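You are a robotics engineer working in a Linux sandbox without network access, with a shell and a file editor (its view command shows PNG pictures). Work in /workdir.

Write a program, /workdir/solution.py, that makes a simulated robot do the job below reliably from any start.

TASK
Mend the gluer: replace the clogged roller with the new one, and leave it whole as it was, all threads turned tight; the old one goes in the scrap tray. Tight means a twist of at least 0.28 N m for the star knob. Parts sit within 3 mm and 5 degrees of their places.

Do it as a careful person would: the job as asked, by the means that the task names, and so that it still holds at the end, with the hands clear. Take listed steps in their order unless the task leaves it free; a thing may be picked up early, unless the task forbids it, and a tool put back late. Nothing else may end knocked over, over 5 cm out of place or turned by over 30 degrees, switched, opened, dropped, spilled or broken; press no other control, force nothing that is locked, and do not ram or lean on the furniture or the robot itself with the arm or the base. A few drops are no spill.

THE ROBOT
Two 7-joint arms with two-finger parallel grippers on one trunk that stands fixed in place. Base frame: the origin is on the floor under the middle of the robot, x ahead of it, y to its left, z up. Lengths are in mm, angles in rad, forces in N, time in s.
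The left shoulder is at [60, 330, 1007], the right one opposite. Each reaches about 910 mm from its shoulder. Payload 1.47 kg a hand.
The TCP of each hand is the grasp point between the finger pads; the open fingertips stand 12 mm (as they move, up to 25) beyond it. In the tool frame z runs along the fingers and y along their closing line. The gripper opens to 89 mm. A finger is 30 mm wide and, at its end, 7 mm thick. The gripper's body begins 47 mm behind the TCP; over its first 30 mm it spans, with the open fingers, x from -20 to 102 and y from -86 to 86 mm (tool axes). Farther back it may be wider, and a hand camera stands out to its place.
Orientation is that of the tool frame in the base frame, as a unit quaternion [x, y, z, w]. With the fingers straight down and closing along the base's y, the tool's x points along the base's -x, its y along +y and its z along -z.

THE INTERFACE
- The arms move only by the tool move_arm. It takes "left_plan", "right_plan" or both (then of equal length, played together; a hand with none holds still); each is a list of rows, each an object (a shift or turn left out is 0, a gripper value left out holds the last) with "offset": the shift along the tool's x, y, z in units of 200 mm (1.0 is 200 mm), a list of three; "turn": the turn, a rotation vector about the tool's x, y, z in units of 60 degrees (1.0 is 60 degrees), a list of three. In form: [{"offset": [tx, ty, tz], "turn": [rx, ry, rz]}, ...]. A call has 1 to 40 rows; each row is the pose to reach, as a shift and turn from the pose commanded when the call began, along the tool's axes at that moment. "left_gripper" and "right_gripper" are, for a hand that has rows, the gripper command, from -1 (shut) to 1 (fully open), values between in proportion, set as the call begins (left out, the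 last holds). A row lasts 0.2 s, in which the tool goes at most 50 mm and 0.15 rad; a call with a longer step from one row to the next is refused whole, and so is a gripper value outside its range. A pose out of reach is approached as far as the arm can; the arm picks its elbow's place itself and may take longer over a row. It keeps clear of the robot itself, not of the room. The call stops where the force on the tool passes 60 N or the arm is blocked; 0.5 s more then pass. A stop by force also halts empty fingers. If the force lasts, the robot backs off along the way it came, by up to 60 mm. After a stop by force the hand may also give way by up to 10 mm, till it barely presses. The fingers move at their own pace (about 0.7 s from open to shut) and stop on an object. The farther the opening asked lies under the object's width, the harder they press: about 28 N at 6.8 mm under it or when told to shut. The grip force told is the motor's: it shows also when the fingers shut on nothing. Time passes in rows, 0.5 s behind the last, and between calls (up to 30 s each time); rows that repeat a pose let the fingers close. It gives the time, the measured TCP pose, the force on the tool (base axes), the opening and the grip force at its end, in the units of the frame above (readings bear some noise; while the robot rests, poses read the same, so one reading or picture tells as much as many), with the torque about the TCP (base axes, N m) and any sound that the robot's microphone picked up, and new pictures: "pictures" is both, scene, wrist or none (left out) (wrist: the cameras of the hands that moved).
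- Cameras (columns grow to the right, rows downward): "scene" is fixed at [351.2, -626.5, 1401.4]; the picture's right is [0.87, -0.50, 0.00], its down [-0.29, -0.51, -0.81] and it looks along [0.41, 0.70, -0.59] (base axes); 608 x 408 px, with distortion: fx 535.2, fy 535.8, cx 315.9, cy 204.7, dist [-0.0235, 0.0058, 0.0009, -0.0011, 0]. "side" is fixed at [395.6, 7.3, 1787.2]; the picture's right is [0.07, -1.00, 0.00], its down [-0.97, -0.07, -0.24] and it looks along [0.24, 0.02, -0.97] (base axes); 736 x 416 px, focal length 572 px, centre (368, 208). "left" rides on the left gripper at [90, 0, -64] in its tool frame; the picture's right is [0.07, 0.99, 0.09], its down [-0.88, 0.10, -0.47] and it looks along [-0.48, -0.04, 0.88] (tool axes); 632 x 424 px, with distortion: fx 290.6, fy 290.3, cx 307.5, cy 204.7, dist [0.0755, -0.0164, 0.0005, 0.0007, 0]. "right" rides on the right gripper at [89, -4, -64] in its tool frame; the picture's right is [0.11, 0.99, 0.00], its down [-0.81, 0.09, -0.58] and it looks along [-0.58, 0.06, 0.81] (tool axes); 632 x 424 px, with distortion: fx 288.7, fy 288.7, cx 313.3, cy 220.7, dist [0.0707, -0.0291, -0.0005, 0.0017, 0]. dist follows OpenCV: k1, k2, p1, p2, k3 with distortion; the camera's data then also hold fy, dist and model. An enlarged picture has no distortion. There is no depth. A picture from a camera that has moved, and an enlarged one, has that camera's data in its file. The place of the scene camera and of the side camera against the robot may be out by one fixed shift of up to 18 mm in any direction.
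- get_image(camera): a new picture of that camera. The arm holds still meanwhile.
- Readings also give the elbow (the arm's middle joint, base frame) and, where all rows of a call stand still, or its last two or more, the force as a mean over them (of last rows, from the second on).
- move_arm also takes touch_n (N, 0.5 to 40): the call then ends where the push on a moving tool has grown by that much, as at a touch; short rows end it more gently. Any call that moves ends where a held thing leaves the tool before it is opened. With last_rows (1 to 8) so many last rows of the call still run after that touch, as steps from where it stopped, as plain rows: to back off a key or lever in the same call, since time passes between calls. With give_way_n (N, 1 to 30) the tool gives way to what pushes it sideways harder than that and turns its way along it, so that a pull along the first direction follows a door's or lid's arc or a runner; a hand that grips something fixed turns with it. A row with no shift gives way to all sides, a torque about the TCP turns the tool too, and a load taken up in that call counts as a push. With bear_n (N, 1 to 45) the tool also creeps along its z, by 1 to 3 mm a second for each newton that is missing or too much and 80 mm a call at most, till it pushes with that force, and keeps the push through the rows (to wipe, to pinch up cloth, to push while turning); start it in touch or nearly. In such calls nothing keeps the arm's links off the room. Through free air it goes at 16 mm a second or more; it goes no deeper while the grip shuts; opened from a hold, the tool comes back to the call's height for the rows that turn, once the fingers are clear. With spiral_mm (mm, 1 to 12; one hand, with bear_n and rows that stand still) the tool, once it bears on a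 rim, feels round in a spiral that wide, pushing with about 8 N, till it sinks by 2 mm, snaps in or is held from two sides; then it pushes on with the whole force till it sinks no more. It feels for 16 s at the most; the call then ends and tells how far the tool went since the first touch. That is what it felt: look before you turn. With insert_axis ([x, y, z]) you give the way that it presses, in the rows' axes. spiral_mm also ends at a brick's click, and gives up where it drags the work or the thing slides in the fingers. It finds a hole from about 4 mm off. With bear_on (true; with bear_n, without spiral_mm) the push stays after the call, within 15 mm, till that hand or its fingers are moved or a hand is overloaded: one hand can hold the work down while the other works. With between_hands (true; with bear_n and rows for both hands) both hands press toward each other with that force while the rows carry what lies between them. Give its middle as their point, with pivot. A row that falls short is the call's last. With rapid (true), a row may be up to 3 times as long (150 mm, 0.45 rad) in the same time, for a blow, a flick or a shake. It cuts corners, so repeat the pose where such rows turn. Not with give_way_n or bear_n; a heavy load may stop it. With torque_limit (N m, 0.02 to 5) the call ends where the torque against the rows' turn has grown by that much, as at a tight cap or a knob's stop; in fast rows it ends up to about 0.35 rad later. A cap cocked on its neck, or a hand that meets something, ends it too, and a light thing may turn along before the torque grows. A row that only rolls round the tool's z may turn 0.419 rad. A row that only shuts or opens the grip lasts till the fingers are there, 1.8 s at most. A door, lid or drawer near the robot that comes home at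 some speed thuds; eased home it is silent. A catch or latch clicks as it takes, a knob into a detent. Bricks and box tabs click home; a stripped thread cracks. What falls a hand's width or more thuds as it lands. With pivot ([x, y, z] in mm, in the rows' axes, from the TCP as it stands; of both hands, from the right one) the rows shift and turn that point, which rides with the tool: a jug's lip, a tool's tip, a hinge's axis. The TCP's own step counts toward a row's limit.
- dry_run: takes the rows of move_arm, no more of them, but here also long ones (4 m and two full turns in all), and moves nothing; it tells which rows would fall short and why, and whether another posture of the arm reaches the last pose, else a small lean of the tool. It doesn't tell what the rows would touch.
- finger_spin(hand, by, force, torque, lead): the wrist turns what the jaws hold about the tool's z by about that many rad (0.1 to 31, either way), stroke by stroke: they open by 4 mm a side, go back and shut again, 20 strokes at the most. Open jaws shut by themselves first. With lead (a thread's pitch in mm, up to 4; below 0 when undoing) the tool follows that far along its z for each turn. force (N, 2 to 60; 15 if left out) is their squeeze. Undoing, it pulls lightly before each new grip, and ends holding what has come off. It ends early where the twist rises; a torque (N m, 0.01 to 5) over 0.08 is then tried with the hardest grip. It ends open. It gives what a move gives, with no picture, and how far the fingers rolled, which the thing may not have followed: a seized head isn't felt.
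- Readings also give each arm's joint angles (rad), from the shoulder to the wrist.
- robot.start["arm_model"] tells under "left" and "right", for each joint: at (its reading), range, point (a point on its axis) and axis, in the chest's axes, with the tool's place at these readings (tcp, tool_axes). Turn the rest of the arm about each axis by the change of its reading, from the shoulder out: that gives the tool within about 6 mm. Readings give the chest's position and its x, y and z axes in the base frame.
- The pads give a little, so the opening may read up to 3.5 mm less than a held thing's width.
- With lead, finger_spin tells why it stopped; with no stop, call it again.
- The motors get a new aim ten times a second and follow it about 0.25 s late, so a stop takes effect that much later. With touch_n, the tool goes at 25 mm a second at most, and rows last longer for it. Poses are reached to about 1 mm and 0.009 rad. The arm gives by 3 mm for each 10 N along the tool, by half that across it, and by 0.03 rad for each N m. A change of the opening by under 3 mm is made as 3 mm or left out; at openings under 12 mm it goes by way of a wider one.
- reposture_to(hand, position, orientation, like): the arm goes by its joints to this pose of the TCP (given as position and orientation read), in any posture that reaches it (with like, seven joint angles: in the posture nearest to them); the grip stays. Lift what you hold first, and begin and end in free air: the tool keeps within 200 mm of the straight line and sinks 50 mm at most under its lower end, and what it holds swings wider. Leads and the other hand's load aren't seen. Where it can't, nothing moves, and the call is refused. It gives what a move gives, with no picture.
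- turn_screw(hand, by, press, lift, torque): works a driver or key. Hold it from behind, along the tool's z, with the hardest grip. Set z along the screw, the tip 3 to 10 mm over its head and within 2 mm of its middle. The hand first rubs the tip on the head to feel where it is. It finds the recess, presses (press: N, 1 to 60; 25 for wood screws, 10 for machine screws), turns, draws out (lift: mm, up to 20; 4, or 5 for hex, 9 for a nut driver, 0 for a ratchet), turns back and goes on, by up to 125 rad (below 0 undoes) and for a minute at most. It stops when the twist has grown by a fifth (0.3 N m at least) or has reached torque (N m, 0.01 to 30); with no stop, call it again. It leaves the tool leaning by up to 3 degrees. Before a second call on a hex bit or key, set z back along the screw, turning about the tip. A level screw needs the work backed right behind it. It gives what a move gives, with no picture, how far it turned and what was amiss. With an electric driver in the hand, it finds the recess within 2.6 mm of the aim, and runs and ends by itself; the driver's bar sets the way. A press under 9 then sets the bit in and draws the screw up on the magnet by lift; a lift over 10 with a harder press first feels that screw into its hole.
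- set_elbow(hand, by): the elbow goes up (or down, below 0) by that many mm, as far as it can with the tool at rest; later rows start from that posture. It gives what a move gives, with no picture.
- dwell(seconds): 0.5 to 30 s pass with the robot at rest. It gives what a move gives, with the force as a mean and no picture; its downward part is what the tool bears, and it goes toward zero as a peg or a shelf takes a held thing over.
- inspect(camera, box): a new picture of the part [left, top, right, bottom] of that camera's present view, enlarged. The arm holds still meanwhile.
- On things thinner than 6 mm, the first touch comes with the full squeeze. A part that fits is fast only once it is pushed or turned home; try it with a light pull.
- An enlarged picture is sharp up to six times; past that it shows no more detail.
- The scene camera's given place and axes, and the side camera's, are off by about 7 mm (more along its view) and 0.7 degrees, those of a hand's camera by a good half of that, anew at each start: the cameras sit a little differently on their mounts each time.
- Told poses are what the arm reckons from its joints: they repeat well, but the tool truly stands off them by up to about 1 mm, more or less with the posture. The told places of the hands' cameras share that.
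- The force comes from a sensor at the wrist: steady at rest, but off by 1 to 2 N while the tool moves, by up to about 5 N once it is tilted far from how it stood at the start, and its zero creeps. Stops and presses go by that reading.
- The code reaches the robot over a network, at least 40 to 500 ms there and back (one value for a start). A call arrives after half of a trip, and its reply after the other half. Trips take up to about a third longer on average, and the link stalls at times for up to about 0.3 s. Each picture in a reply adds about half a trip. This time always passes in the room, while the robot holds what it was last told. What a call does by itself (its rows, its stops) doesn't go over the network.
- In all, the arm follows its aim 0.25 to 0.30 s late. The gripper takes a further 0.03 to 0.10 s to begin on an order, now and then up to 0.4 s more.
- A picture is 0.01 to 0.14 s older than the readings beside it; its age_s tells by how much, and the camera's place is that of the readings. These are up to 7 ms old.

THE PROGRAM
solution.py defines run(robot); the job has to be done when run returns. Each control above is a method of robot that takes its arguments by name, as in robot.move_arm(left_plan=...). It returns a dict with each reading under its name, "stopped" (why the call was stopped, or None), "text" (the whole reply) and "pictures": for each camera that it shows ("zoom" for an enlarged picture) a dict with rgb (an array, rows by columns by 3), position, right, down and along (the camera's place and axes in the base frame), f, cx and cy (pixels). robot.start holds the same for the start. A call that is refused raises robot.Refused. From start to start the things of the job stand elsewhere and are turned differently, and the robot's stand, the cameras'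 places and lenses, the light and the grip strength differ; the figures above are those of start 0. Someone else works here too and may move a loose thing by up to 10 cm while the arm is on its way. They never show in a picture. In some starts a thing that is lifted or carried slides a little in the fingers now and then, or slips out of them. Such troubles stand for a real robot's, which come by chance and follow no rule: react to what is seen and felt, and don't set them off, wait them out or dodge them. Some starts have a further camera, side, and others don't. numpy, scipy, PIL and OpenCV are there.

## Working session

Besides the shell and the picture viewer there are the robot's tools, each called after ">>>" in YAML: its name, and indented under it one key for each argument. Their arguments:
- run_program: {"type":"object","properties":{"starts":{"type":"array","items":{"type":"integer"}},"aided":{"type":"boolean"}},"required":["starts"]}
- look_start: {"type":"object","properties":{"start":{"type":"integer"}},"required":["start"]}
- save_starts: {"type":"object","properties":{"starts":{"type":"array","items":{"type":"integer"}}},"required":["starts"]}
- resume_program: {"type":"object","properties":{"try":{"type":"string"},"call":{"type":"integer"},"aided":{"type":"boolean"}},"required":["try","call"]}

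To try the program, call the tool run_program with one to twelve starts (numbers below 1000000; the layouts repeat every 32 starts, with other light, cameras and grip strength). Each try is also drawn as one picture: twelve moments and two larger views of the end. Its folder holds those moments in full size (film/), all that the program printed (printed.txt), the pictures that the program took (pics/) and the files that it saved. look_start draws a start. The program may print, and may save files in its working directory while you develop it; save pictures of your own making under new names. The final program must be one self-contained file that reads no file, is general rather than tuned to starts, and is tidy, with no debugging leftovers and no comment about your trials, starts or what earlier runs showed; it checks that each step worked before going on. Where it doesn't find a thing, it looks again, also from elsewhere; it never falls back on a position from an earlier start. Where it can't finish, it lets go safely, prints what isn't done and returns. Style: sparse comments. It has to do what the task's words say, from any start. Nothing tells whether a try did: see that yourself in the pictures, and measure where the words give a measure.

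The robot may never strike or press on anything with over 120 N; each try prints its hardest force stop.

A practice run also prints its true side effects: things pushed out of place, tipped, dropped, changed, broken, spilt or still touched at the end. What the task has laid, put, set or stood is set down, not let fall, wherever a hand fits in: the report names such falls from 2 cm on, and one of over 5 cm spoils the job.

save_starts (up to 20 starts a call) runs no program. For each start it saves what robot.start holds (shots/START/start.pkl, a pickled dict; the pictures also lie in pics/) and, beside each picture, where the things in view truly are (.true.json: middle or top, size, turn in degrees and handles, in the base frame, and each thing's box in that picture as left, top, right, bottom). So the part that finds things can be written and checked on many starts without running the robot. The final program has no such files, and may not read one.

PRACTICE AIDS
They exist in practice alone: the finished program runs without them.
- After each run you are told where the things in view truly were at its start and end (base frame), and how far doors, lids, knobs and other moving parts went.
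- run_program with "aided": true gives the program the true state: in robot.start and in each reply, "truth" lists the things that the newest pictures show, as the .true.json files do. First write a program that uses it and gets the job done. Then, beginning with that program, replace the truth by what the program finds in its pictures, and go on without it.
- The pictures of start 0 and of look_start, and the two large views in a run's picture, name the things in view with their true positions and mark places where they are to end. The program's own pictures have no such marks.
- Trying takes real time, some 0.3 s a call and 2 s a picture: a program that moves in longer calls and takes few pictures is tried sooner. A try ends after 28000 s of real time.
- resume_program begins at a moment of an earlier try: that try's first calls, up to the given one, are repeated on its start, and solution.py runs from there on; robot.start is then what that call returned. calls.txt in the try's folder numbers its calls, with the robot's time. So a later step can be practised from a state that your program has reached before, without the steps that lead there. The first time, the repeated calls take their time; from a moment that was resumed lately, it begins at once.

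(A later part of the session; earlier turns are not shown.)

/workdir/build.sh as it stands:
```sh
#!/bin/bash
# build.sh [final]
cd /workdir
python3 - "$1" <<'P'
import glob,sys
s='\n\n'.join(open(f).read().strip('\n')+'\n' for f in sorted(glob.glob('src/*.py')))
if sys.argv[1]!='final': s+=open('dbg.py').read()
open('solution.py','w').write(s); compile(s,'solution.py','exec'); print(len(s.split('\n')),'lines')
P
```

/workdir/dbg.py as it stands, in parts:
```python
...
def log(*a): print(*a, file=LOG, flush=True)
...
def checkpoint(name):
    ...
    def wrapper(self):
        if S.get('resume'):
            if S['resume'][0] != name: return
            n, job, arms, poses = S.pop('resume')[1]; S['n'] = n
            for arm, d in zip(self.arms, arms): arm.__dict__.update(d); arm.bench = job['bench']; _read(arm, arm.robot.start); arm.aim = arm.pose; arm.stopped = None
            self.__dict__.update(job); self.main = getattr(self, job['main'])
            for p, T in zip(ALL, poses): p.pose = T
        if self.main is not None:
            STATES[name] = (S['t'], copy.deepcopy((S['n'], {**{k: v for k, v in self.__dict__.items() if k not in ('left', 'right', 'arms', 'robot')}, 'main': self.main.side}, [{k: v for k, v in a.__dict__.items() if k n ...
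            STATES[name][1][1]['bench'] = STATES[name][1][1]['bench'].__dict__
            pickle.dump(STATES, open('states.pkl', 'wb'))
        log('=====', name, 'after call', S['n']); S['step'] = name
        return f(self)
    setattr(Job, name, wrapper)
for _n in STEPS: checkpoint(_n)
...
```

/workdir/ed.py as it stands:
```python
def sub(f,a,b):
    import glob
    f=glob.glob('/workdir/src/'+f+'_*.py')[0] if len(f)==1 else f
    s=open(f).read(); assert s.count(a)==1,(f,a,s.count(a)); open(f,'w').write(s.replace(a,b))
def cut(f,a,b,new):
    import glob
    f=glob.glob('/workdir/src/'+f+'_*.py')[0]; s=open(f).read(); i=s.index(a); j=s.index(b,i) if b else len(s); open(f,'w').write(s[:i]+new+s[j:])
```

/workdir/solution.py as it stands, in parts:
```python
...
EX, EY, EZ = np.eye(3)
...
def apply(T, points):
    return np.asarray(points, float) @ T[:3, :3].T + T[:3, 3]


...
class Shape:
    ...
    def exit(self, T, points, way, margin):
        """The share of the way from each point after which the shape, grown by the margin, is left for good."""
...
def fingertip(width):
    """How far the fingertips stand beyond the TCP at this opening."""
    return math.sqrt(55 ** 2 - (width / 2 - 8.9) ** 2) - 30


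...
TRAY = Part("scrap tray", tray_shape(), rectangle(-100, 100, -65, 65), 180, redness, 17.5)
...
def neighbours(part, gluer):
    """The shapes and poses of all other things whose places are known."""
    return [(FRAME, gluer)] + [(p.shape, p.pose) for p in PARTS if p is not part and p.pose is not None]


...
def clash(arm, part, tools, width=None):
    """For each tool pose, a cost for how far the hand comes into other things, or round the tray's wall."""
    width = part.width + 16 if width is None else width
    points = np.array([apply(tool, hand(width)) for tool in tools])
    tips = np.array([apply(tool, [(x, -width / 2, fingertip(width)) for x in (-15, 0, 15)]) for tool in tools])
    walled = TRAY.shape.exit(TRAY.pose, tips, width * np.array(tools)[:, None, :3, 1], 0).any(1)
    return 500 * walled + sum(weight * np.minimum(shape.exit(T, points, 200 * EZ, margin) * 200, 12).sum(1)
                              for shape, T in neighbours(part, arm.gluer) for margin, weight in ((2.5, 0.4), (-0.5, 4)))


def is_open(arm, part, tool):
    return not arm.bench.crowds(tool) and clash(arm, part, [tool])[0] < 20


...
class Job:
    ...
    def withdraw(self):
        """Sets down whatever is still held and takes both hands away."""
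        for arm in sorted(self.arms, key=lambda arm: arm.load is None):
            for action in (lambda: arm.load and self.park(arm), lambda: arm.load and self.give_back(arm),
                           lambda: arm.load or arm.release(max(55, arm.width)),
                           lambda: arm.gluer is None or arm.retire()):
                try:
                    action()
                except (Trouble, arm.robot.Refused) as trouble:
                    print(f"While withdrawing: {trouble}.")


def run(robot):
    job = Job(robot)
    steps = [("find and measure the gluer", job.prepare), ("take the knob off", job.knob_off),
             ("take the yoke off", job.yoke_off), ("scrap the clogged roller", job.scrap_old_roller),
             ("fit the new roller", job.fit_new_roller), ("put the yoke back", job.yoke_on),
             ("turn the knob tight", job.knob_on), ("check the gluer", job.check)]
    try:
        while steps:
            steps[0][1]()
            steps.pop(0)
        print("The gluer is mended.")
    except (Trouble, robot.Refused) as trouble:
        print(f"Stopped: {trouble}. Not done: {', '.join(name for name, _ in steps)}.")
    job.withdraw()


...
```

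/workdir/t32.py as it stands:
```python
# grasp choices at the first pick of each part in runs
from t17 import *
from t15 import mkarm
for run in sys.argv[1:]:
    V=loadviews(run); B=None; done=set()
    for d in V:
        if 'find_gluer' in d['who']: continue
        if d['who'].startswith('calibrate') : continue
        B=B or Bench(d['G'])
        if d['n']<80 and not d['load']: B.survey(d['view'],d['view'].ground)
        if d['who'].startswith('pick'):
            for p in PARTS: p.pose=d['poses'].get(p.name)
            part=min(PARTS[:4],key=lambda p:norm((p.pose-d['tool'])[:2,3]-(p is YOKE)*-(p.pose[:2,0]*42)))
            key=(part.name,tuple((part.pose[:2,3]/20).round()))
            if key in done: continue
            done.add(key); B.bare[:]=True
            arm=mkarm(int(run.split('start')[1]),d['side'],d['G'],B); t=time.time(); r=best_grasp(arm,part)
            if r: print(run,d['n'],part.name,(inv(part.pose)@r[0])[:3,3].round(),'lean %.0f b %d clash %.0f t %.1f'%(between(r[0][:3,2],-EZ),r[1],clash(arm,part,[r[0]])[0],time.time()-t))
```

```bash
cd /workdir && cat > p.py <<'P'
from ed import sub, cut
cut('g', '    tips = np.array([apply(tool, [(x, -width', 'def is_open', '''    cost = sum(weight * np.minimum(shape.exit(T, points, 200 * EZ, margin) * 200, 12).sum(1)
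               for shape, T in neighbours(part, arm.gluer) for margin, weight in ((2.5, 0.4), (-0.5, 4)))
    if TRAY.pose is not None:
        tips = np.array([apply(tool, [(x, -width / 2, fingertip(width)) for x in (-15, 0, 15)]) for tool in tools])
        cost += 500 * TRAY.shape.exit(TRAY.pose, tips, width * np.array(tools)[:, None, :3, 1], 0).any(1)
    return cost


''')
sub('g', "    except (Trouble, robot.Refused) as trouble:\n        print(f\"Stopped", "    except Exception as trouble:\n        print(f\"Stopped")
sub('g', "                except (Trouble, arm.robot.Refused) as trouble:", "                except Exception as trouble:")
sub('dbg.py', "        return f(self)\n", "        try: return f(self)\n        except Exception: log(traceback.format_exc()); raise\n")
P
python3 p.py; ./build.sh && cat inj.py >> solution.py; OMP_NUM_THREADS=1 python3 t32.py 029_start22 | cut -c1-100
```

```text
1782 lines
029_start22 161 yoke [42.  0. 19.] lean 0 b 0 clash 0 t 0.0
029_start22 178 clogged roller [ 0.  0. 13.] lean 0 b 0 clash 0 t 0.1
029_start22 221 new roller [ 12. -19.  11.] lean 9 b 10 clash 3 t 12.3
```

>>> run_program:
  starts: [91,94,96,97,98,100,125,153,99,101,102,118]
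  aided: true

```text
start 91: the program ran to its end; ended at 1836 s after 659 calls; force stops 0; side effects: none; picture: runs/038_start91/film.png
truly, at the start (base frame, mm): roller middle [597.0, -79.0, 776.0], turned 13.0 degrees; bearing yoke middle [603.0, 185.0, 830.0], turned -85.0 degrees; star knob middle [645.0, 188.0, 853.0], turned -117.0 degrees; clogged roller middle [582.0, 178.0, 814.0], turned -85.0 degrees; cem scrap top [686.0, 448.0, 752.0], turned -81.0 degrees; roller cradle middle [613.0, -83.0, 766.0], turned -67.0 degrees
truly, at the end (base frame, mm): roller middle [583.0, 179.0, 814.0], turned -85.0 degrees; bearing yoke middle [603.0, 184.0, 830.0], turned -85.0 degrees; star knob middle [645.0, 188.0, 852.0], turned -33.0 degrees; clogged roller middle [688.0, 441.0, 773.0], turned -81.0 degrees; cem scrap top [686.0, 447.0, 752.0], turned -81.0 degrees; scrap tray middle [686.0, 447.0, 766.0], turned -81.0 degrees
The knob slipped out of the fingers.
The clogged roller slipped out of the fingers.
The new roller slipped out of the fingers.
The yoke slipped out of the fingers.
The knob slipped out of the fingers.
The knob is tight at 0.45 N m.
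The gluer is mended.

start 94: the program ran to its end; ended at 1079 s after 387 calls; force stops 0; side effects: none; picture: runs/038_start94/film.png
truly, at the start (base frame, mm): roller middle [724.0, -230.0, 780.0], turned -141.0 degrees; bearing yoke middle [648.0, 21.0, 830.0], turned -89.0 degrees; star knob middle [690.0, 22.0, 853.0], turned 163.0 degrees; clogged roller middle [627.0, 15.0, 814.0], turned -89.0 degrees; cem scrap top [649.0, 282.0, 752.0], turned -89.0 degrees; scrap tray middle [649.0, 282.0, 766.0], turned -89.0 degrees
truly, at the end (base frame, mm): roller middle [627.0, 16.0, 814.0], turned -89.0 degrees; bearing yoke middle [648.0, 21.0, 830.0], turned -89.0 degrees; star knob middle [690.0, 22.0, 852.0], turned -40.0 degrees; clogged roller middle [650.0, 277.0, 773.0], turned -89.0 degrees; cem scrap top [649.0, 282.0, 752.0], turned -89.0 degrees; scrap tray middle [649.0, 282.0, 766.0], turned -89.0 degrees; roller cradle middle [724.0, -231.0, 766.0], turned -141.0 degrees
The new roller slipped out of the fingers.
The yoke slipped out of the fingers.
The knob is tight at 0.43 N m.
The gluer is mended.

start 96: the program ran to its end; ended at 1202 s after 437 calls; force stops 0; side effects: none; picture: runs/038_start96/film.png
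truly, at the start (base frame, mm): roller middle [696.0, -246.0, 768.0], turned -38.0 degrees; bearing yoke middle [635.0, 66.0, 822.0], turned -94.0 degrees; star knob middle [677.0, 63.0, 845.0], turned -130.0 degrees; clogged roller middle [614.0, 63.0, 806.0], turned -94.0 degrees; cem scrap top [660.0, 325.0, 744.0], turned -105.0 degrees; scrap tray middle [660.0, 325.0, 758.0], turned -105.0 degrees
truly, at the end (base frame, mm): roller middle [615.0, 63.0, 806.0], turned -94.0 degrees; bearing yoke middle [636.0, 66.0, 822.0], turned -94.0 degrees; star knob middle [677.0, 63.0, 844.0], turned 145.0 degrees; clogged roller middle [659.0, 320.0, 764.0], turned -104.0 degrees; cem scrap top [660.0, 325.0, 744.0], turned -105.0 degrees; scrap tray middle [660.0, 325.0, 758.0], turned -105.0 degrees; roller cradle middle [690.0, -246.0, 758.0], turned -95.0 degrees
The knob slipped out of the fingers.
The clogged roller slipped out of the fingers.
The yoke slipped out of the fingers.
The knob is tight at 0.45 N m.
The gluer is mended.

start 97: the program ran to its end; ended at 1192 s after 446 calls; force stops 0; side effects: none; picture: runs/038_start97/film.png
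truly, at the start (base frame, mm): roller middle [620.0, -176.0, 772.0], turned -57.0 degrees; bearing yoke middle [632.0, 93.0, 822.0], turned -91.0 degrees; star knob middle [674.0, 93.0, 844.0], turned -91.0 degrees; clogged roller middle [611.0, 88.0, 806.0], turned -91.0 degrees; cem scrap top [698.0, 393.0, 744.0], turned -99.0 degrees; scrap tray middle [698.0, 393.0, 758.0], turned -99.0 degrees; roller cradle middle [622.0, -175.0, 758.0], turned -58.0 degrees
truly, at the end (base frame, mm): roller middle [611.0, 88.0, 806.0], turned -91.0 degrees; bearing yoke middle [632.0, 93.0, 822.0], turned -91.0 degrees; star knob middle [674.0, 93.0, 844.0], turned 137.0 degrees; clogged roller middle [697.0, 416.0, 764.0], turned -104.0 degrees; cem scrap top [698.0, 420.0, 744.0], turned -104.0 degrees; scrap tray middle [698.0, 420.0, 758.0], turned -104.0 degrees; roller cradle middle [622.0, -175.0, 758.0], turned -59.0 degrees
The clogged roller slipped out of the fingers.
The new roller slipped out of the fingers.
The yoke slipped out of the fingers.
The knob is tight at 0.45 N m.
The gluer is mended.

start 98: the program ran to its end; ended at 1347 s after 477 calls; force stops 0; side effects: none; picture: runs/038_start98/film.png
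truly, at the start (base frame, mm): roller middle [702.0, -299.0, 769.0], turned -137.0 degrees; bearing yoke middle [655.0, 69.0, 823.0], turned -88.0 degrees; star knob middle [697.0, 71.0, 845.0], turned -88.0 degrees; clogged roller middle [635.0, 64.0, 807.0], turned -88.0 degrees; cem scrap top [662.0, 371.0, 745.0], turned -94.0 degrees; roller cradle middle [709.0, -292.0, 759.0], turned -36.0 degrees
truly, at the end (base frame, mm): roller middle [635.0, 64.0, 807.0], turned -88.0 degrees; bearing yoke middle [656.0, 70.0, 823.0], turned -88.0 degrees; star knob middle [697.0, 242.0, 755.0], turned 49.0 degrees; clogged roller middle [654.0, 367.0, 765.0], turned -95.0 degrees; cem scrap top [663.0, 371.0, 745.0], turned -95.0 degrees; scrap tray middle [663.0, 371.0, 759.0], turned -95.0 degrees; roller cradle middle [706.0, -300.0, 759.0], turned -31.0 degrees
The yoke slipped out of the fingers.
The clogged roller slipped out of the fingers.
The new roller slipped out of the fingers.
The yoke slipped out of the fingers.
The knob slipped out of the fingers.
Stopped: there is no free place for the knob. Not done: turn the knob tight, check the gluer.
While withdrawing: there is no free place for the knob.

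start 100: the program ran to its end; ended at 1529 s after 531 calls; force stops 0; side effects: none; picture: runs/038_start100/film.png
truly, at the start (base frame, mm): roller middle [742.0, -137.0, 768.0], turned -60.0 degrees; bearing yoke middle [620.0, 174.0, 818.0], turned -84.0 degrees; star knob middle [662.0, 179.0, 840.0], turned -84.0 degrees; clogged roller middle [600.0, 167.0, 802.0], turned -84.0 degrees; cem scrap top [600.0, 486.0, 740.0], turned -91.0 degrees
truly, at the end (base frame, mm): roller middle [601.0, 166.0, 802.0], turned -84.0 degrees; bearing yoke middle [621.0, 175.0, 818.0], turned -84.0 degrees; star knob middle [662.0, 179.0, 840.0], turned 149.0 degrees; clogged roller middle [596.0, 481.0, 760.0], turned -91.0 degrees; cem scrap top [600.0, 486.0, 740.0], turned -91.0 degrees; scrap tray middle [600.0, 486.0, 754.0], turned -91.0 degrees
The knob slipped out of the fingers.
The yoke slipped out of the fingers.
The clogged roller slipped out of the fingers.
The yoke slipped out of the fingers.
The knob is tight at 0.49 N m.
The gluer is mended.

start 125: the program ran to its end; ended at 1063 s after 410 calls; force stops 0; side effects: none; picture: runs/038_start125/film.png
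truly, at the start (base frame, mm): roller middle [757.0, -62.0, 758.0], turned -161.0 degrees; bearing yoke middle [635.0, 186.0, 812.0], turned -83.0 degrees; star knob middle [676.0, 191.0, 835.0], turned 107.0 degrees; clogged roller middle [614.0, 179.0, 796.0], turned -83.0 degrees; cem scrap top [574.0, 460.0, 734.0], turned -76.0 degrees; scrap tray middle [574.0, 460.0, 748.0], turned -76.0 degrees
truly, at the end (base frame, mm): roller middle [615.0, 178.0, 796.0], turned -83.0 degrees; bearing yoke middle [635.0, 187.0, 812.0], turned -83.0 degrees; star knob middle [676.0, 191.0, 834.0], turned -150.0 degrees; clogged roller middle [575.0, 456.0, 754.0], turned -75.0 degrees; cem scrap top [574.0, 460.0, 734.0], turned -76.0 degrees; scrap tray middle [574.0, 460.0, 748.0], turned -76.0 degrees
The yoke slipped out of the fingers.
The clogged roller slipped out of the fingers.
The yoke slipped out of the fingers.
The knob is tight at 0.44 N m.
The gluer is mended.

start 153: the program ran to its end; ended at 1300 s after 510 calls; force stops 0; side effects: none; picture: runs/038_start153/film.png
truly, at the start (base frame, mm): roller middle [794.0, -59.0, 759.0], turned 48.0 degrees; bearing yoke middle [645.0, 171.0, 813.0], turned -86.0 degrees; star knob middle [687.0, 174.0, 837.0], turned 145.0 degrees; clogged roller middle [625.0, 165.0, 797.0], turned -86.0 degrees; cem scrap top [727.0, 444.0, 735.0], turned -74.0 degrees; scrap tray middle [727.0, 444.0, 749.0], turned -74.0 degrees
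truly, at the end (base frame, mm): roller middle [625.0, 164.0, 797.0], turned -86.0 degrees; bearing yoke middle [646.0, 170.0, 813.0], turned -87.0 degrees; star knob middle [687.0, 174.0, 835.0], turned -86.0 degrees; clogged roller middle [728.0, 454.0, 755.0], turned -78.0 degrees; cem scrap top [727.0, 461.0, 735.0], turned -77.0 degrees; scrap tray middle [727.0, 461.0, 749.0], turned -77.0 degrees
The knob slipped out of the fingers.
The knob slipped out of the fingers.
The yoke slipped out of the fingers.
The new roller slipped out of the fingers.
The knob is tight at 0.50 N m.
The gluer is mended.

start 99: the program ran to its end; ended at 941 s after 363 calls; force stops 0; side effects: none; picture: runs/038_start99/film.png
truly, at the start (base frame, mm): roller middle [744.0, -255.0, 768.0], turned -138.0 degrees; bearing yoke middle [652.0, -1.0, 818.0], turned -86.0 degrees; star knob middle [694.0, 2.0, 841.0], turned -175.0 degrees; clogged roller middle [631.0, -7.0, 802.0], turned -86.0 degrees; cem scrap top [635.0, 266.0, 740.0], turned -121.0 degrees; scrap tray middle [635.0, 266.0, 753.0], turned -121.0 degrees
truly, at the end (base frame, mm): roller middle [631.0, -7.0, 802.0], turned -86.0 degrees; bearing yoke middle [652.0, -1.0, 818.0], turned -86.0 degrees; star knob middle [694.0, 2.0, 840.0], turned 11.0 degrees; clogged roller middle [632.0, 261.0, 760.0], turned -120.0 degrees; cem scrap top [635.0, 266.0, 740.0], turned -121.0 degrees; scrap tray middle [635.0, 266.0, 753.0], turned -121.0 degrees; roller cradle middle [745.0, -256.0, 754.0], turned -138.0 degrees
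The clogged roller slipped out of the fingers.
The knob is tight at 0.44 N m.
The gluer is mended.

start 101: the program ran to its end; ended at 1204 s after 489 calls; force stops 0; side effects: none; picture: runs/038_start101/film.png
truly, at the start (base frame, mm): roller middle [760.0, -207.0, 771.0], turned 48.0 degrees; bearing yoke middle [647.0, 83.0, 825.0], turned -87.0 degrees; star knob middle [689.0, 86.0, 847.0], turned 11.0 degrees; clogged roller middle [627.0, 77.0, 809.0], turned -87.0 degrees; cem scrap top [741.0, 303.0, 747.0], turned -62.0 degrees
truly, at the end (base frame, mm): roller middle [628.0, 77.0, 809.0], turned -87.0 degrees; bearing yoke middle [648.0, 84.0, 825.0], turned -87.0 degrees; star knob middle [689.0, 86.0, 847.0], turned 133.0 degrees; clogged roller middle [750.0, 339.0, 767.0], turned -60.0 degrees; cem scrap top [747.0, 342.0, 747.0], turned -60.0 degrees; scrap tray middle [747.0, 342.0, 760.0], turned -60.0 degrees
The yoke slipped out of the fingers.
The yoke slipped out of the fingers.
The yoke slipped out of the fingers.
The clogged roller slipped out of the fingers.
The yoke slipped out of the fingers.
The knob slipped out of the fingers.
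The knob is tight at 0.53 N m.
The gluer is mended.

start 102: the program ran to its end; ended at 1867 s after 595 calls; force stops 0; side effects: none; picture: runs/038_start102/film.png
truly, at the start (base frame, mm): roller middle [627.0, -195.0, 768.0], turned -170.0 degrees; bearing yoke middle [645.0, 143.0, 821.0], turned -87.0 degrees; star knob middle [687.0, 145.0, 845.0], turned 77.0 degrees; clogged roller middle [624.0, 137.0, 805.0], turned -87.0 degrees; cem scrap top [664.0, 374.0, 743.0], turned -69.0 degrees; scrap tray middle [664.0, 374.0, 757.0], turned -69.0 degrees; roller cradle middle [649.0, -198.0, 757.0], turned -104.0 degrees
truly, at the end (base frame, mm): roller middle [624.0, 137.0, 805.0], turned -87.0 degrees; bearing yoke middle [645.0, 143.0, 821.0], turned -87.0 degrees; star knob middle [687.0, 145.0, 843.0], turned -99.0 degrees; clogged roller middle [679.0, 362.0, 764.0], turned -74.0 degrees; cem scrap top [680.0, 367.0, 743.0], turned -73.0 degrees; scrap tray middle [680.0, 367.0, 757.0], turned -73.0 degrees; roller cradle middle [653.0, -236.0, 757.0], turned -102.0 degrees
The knob slipped out of the fingers.
The knob slipped out of the fingers.
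The yoke slipped out of the fingers.
The clogged roller slipped out of the fingers.
The new roller slipped out of the fingers.
The knob slipped out of the fingers.
The knob is tight at 0.54 N m.
The gluer is mended.

start 118: the program ran to its end; ended at 1305 s after 510 calls; force stops 0; side effects: none; picture: runs/038_start118/film.png
truly, at the start (base frame, mm): roller middle [588.0, -465.0, 758.0], turned 23.0 degrees; bearing yoke middle [642.0, -83.0, 812.0], turned -95.0 degrees; star knob middle [684.0, -86.0, 834.0], turned -95.0 degrees; clogged roller middle [621.0, -86.0, 796.0], turned -95.0 degrees; cem scrap top [663.0, 174.0, 734.0], turned -76.0 degrees; scrap tray middle [663.0, 174.0, 748.0], turned -76.0 degrees
truly, at the end (base frame, mm): roller middle [620.0, -86.0, 796.0], turned -95.0 degrees; bearing yoke middle [643.0, -83.0, 812.0], turned -95.0 degrees; star knob middle [684.0, -86.0, 834.0], turned -59.0 degrees; clogged roller middle [664.0, 169.0, 754.0], turned -75.0 degrees; cem scrap top [663.0, 174.0, 734.0], turned -76.0 degrees; roller cradle middle [593.0, -445.0, 748.0], turned -83.0 degrees; scrap tray middle [663.0, 174.0, 748.0], turned -76.0 degrees
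The yoke slipped out of the fingers.
The yoke slipped out of the fingers.
The knob slipped out of the fingers.
The knob is tight at 0.45 N m.
The gluer is mended.
```

```bash
cd /workdir && wc -l src/*.py && X='turn_knob|follow|spot .* True' ./E 038_start98 knob_on | head -120
```

```text
  100 src/a_geom.py
  117 src/b_shape.py
  104 src/c_models.py
  162 src/d_view.py
  210 src/e_find.py
  196 src/f_arm.py
  770 src/g_job.py
 1659 total
 ===== knob_on after call 322
  grasp knob [0., 0., 17]), 'rel 0 lean 0 aside 0 clash 0 strain 0')
330  pick knob True [0.86, 0.77]
331  INJECT drop knob [86 114 16]
359  search knob yaw 9.9 tilt 179 ERR [0. 0.4 -0.6] -0.1 (tilt 180) G [48 172 -68] [0.95]
359  grasp knob [1.6, -5.9, -31]), 'rel 145 lean 35 aside 0 clash 0 strain 112')
366  grasp knob [4.9, 1.5, -31]), 'rel 145 lean 37 aside 5 clash 0 strain 116')
372  pick knob True [0.86]
372  place knob None
372  place knob None
379  place knob None
379  place knob None
379  place knob None
379  place knob None
385  place knob None
385  place knob None
385  place knob None
385  place knob None
391  place knob None
391  place knob None
391  place knob None
391  place knob None
397  place knob None
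397  place knob None
397  place knob None
397  place knob None
403  place knob None
403  place knob None
403  place knob None
403  place knob None
409  place knob None
409  place knob None
409  place knob None
409  place knob None
415  place knob None
415  place knob None
415  place knob None
415  place knob None
421 Traceback (most recent call last):
421  File "solution.py", line 1763, in wrapper
421  try: return f(self)
421  ~^^^^^^
421  File "solution.py", line 1620, in knob_on
421  self.persist(KNOB, action)
421  ~~~~~~~~~~~~^^^^^^^^^^^^^^
421  File "solution.py", line 1386, in persist
421  return action()
421  File "solution.py", line 1617, in action
421  self.fetch(self.main, KNOB, self.stroke_ends(self.thread_end))
421  ~~~~~~~~~~^^^^^^^^^^^^^^^^^^^^^^^^^^^^^^^^^^^^^^^^^^^^^^^^^^^^
421  File "solution.py", line 1322, in fetch
421  self.park(taker, suits, near=None if taker is arm else arm.shoulder)
421  ~~~~~~~~~^^^^^^^^^^^^^^^^^^^^^^^^^^^^^^^^^^^^^^^^^^^^^^^^^^^^^^^^^^^
421  File "solution.py", line 1380, in park
421  raise Trouble(f"there is no free place for the {part.name}")
421 <run_path>.Trouble: there is no free place for the knob
421 
421  place knob None
421  place knob None
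427  place knob None
427  place knob None
427  place knob None
427  place knob None
433  place knob None
433  place knob None
433  place knob None
433  place knob None
439  place knob None
439  place knob None
439  place knob None
439  place knob None
445  place knob None
445  place knob None
445  place knob None
445  place knob None
451  place knob None
451  place knob None
451  place knob None
451  place knob None
457  place knob None
457  place knob None
457  place knob None
457  place knob None
463  place knob None
463  place knob None
463  place knob None
463  place knob None
477 calls 477 pictures 139 sim 1346 real 1776
```

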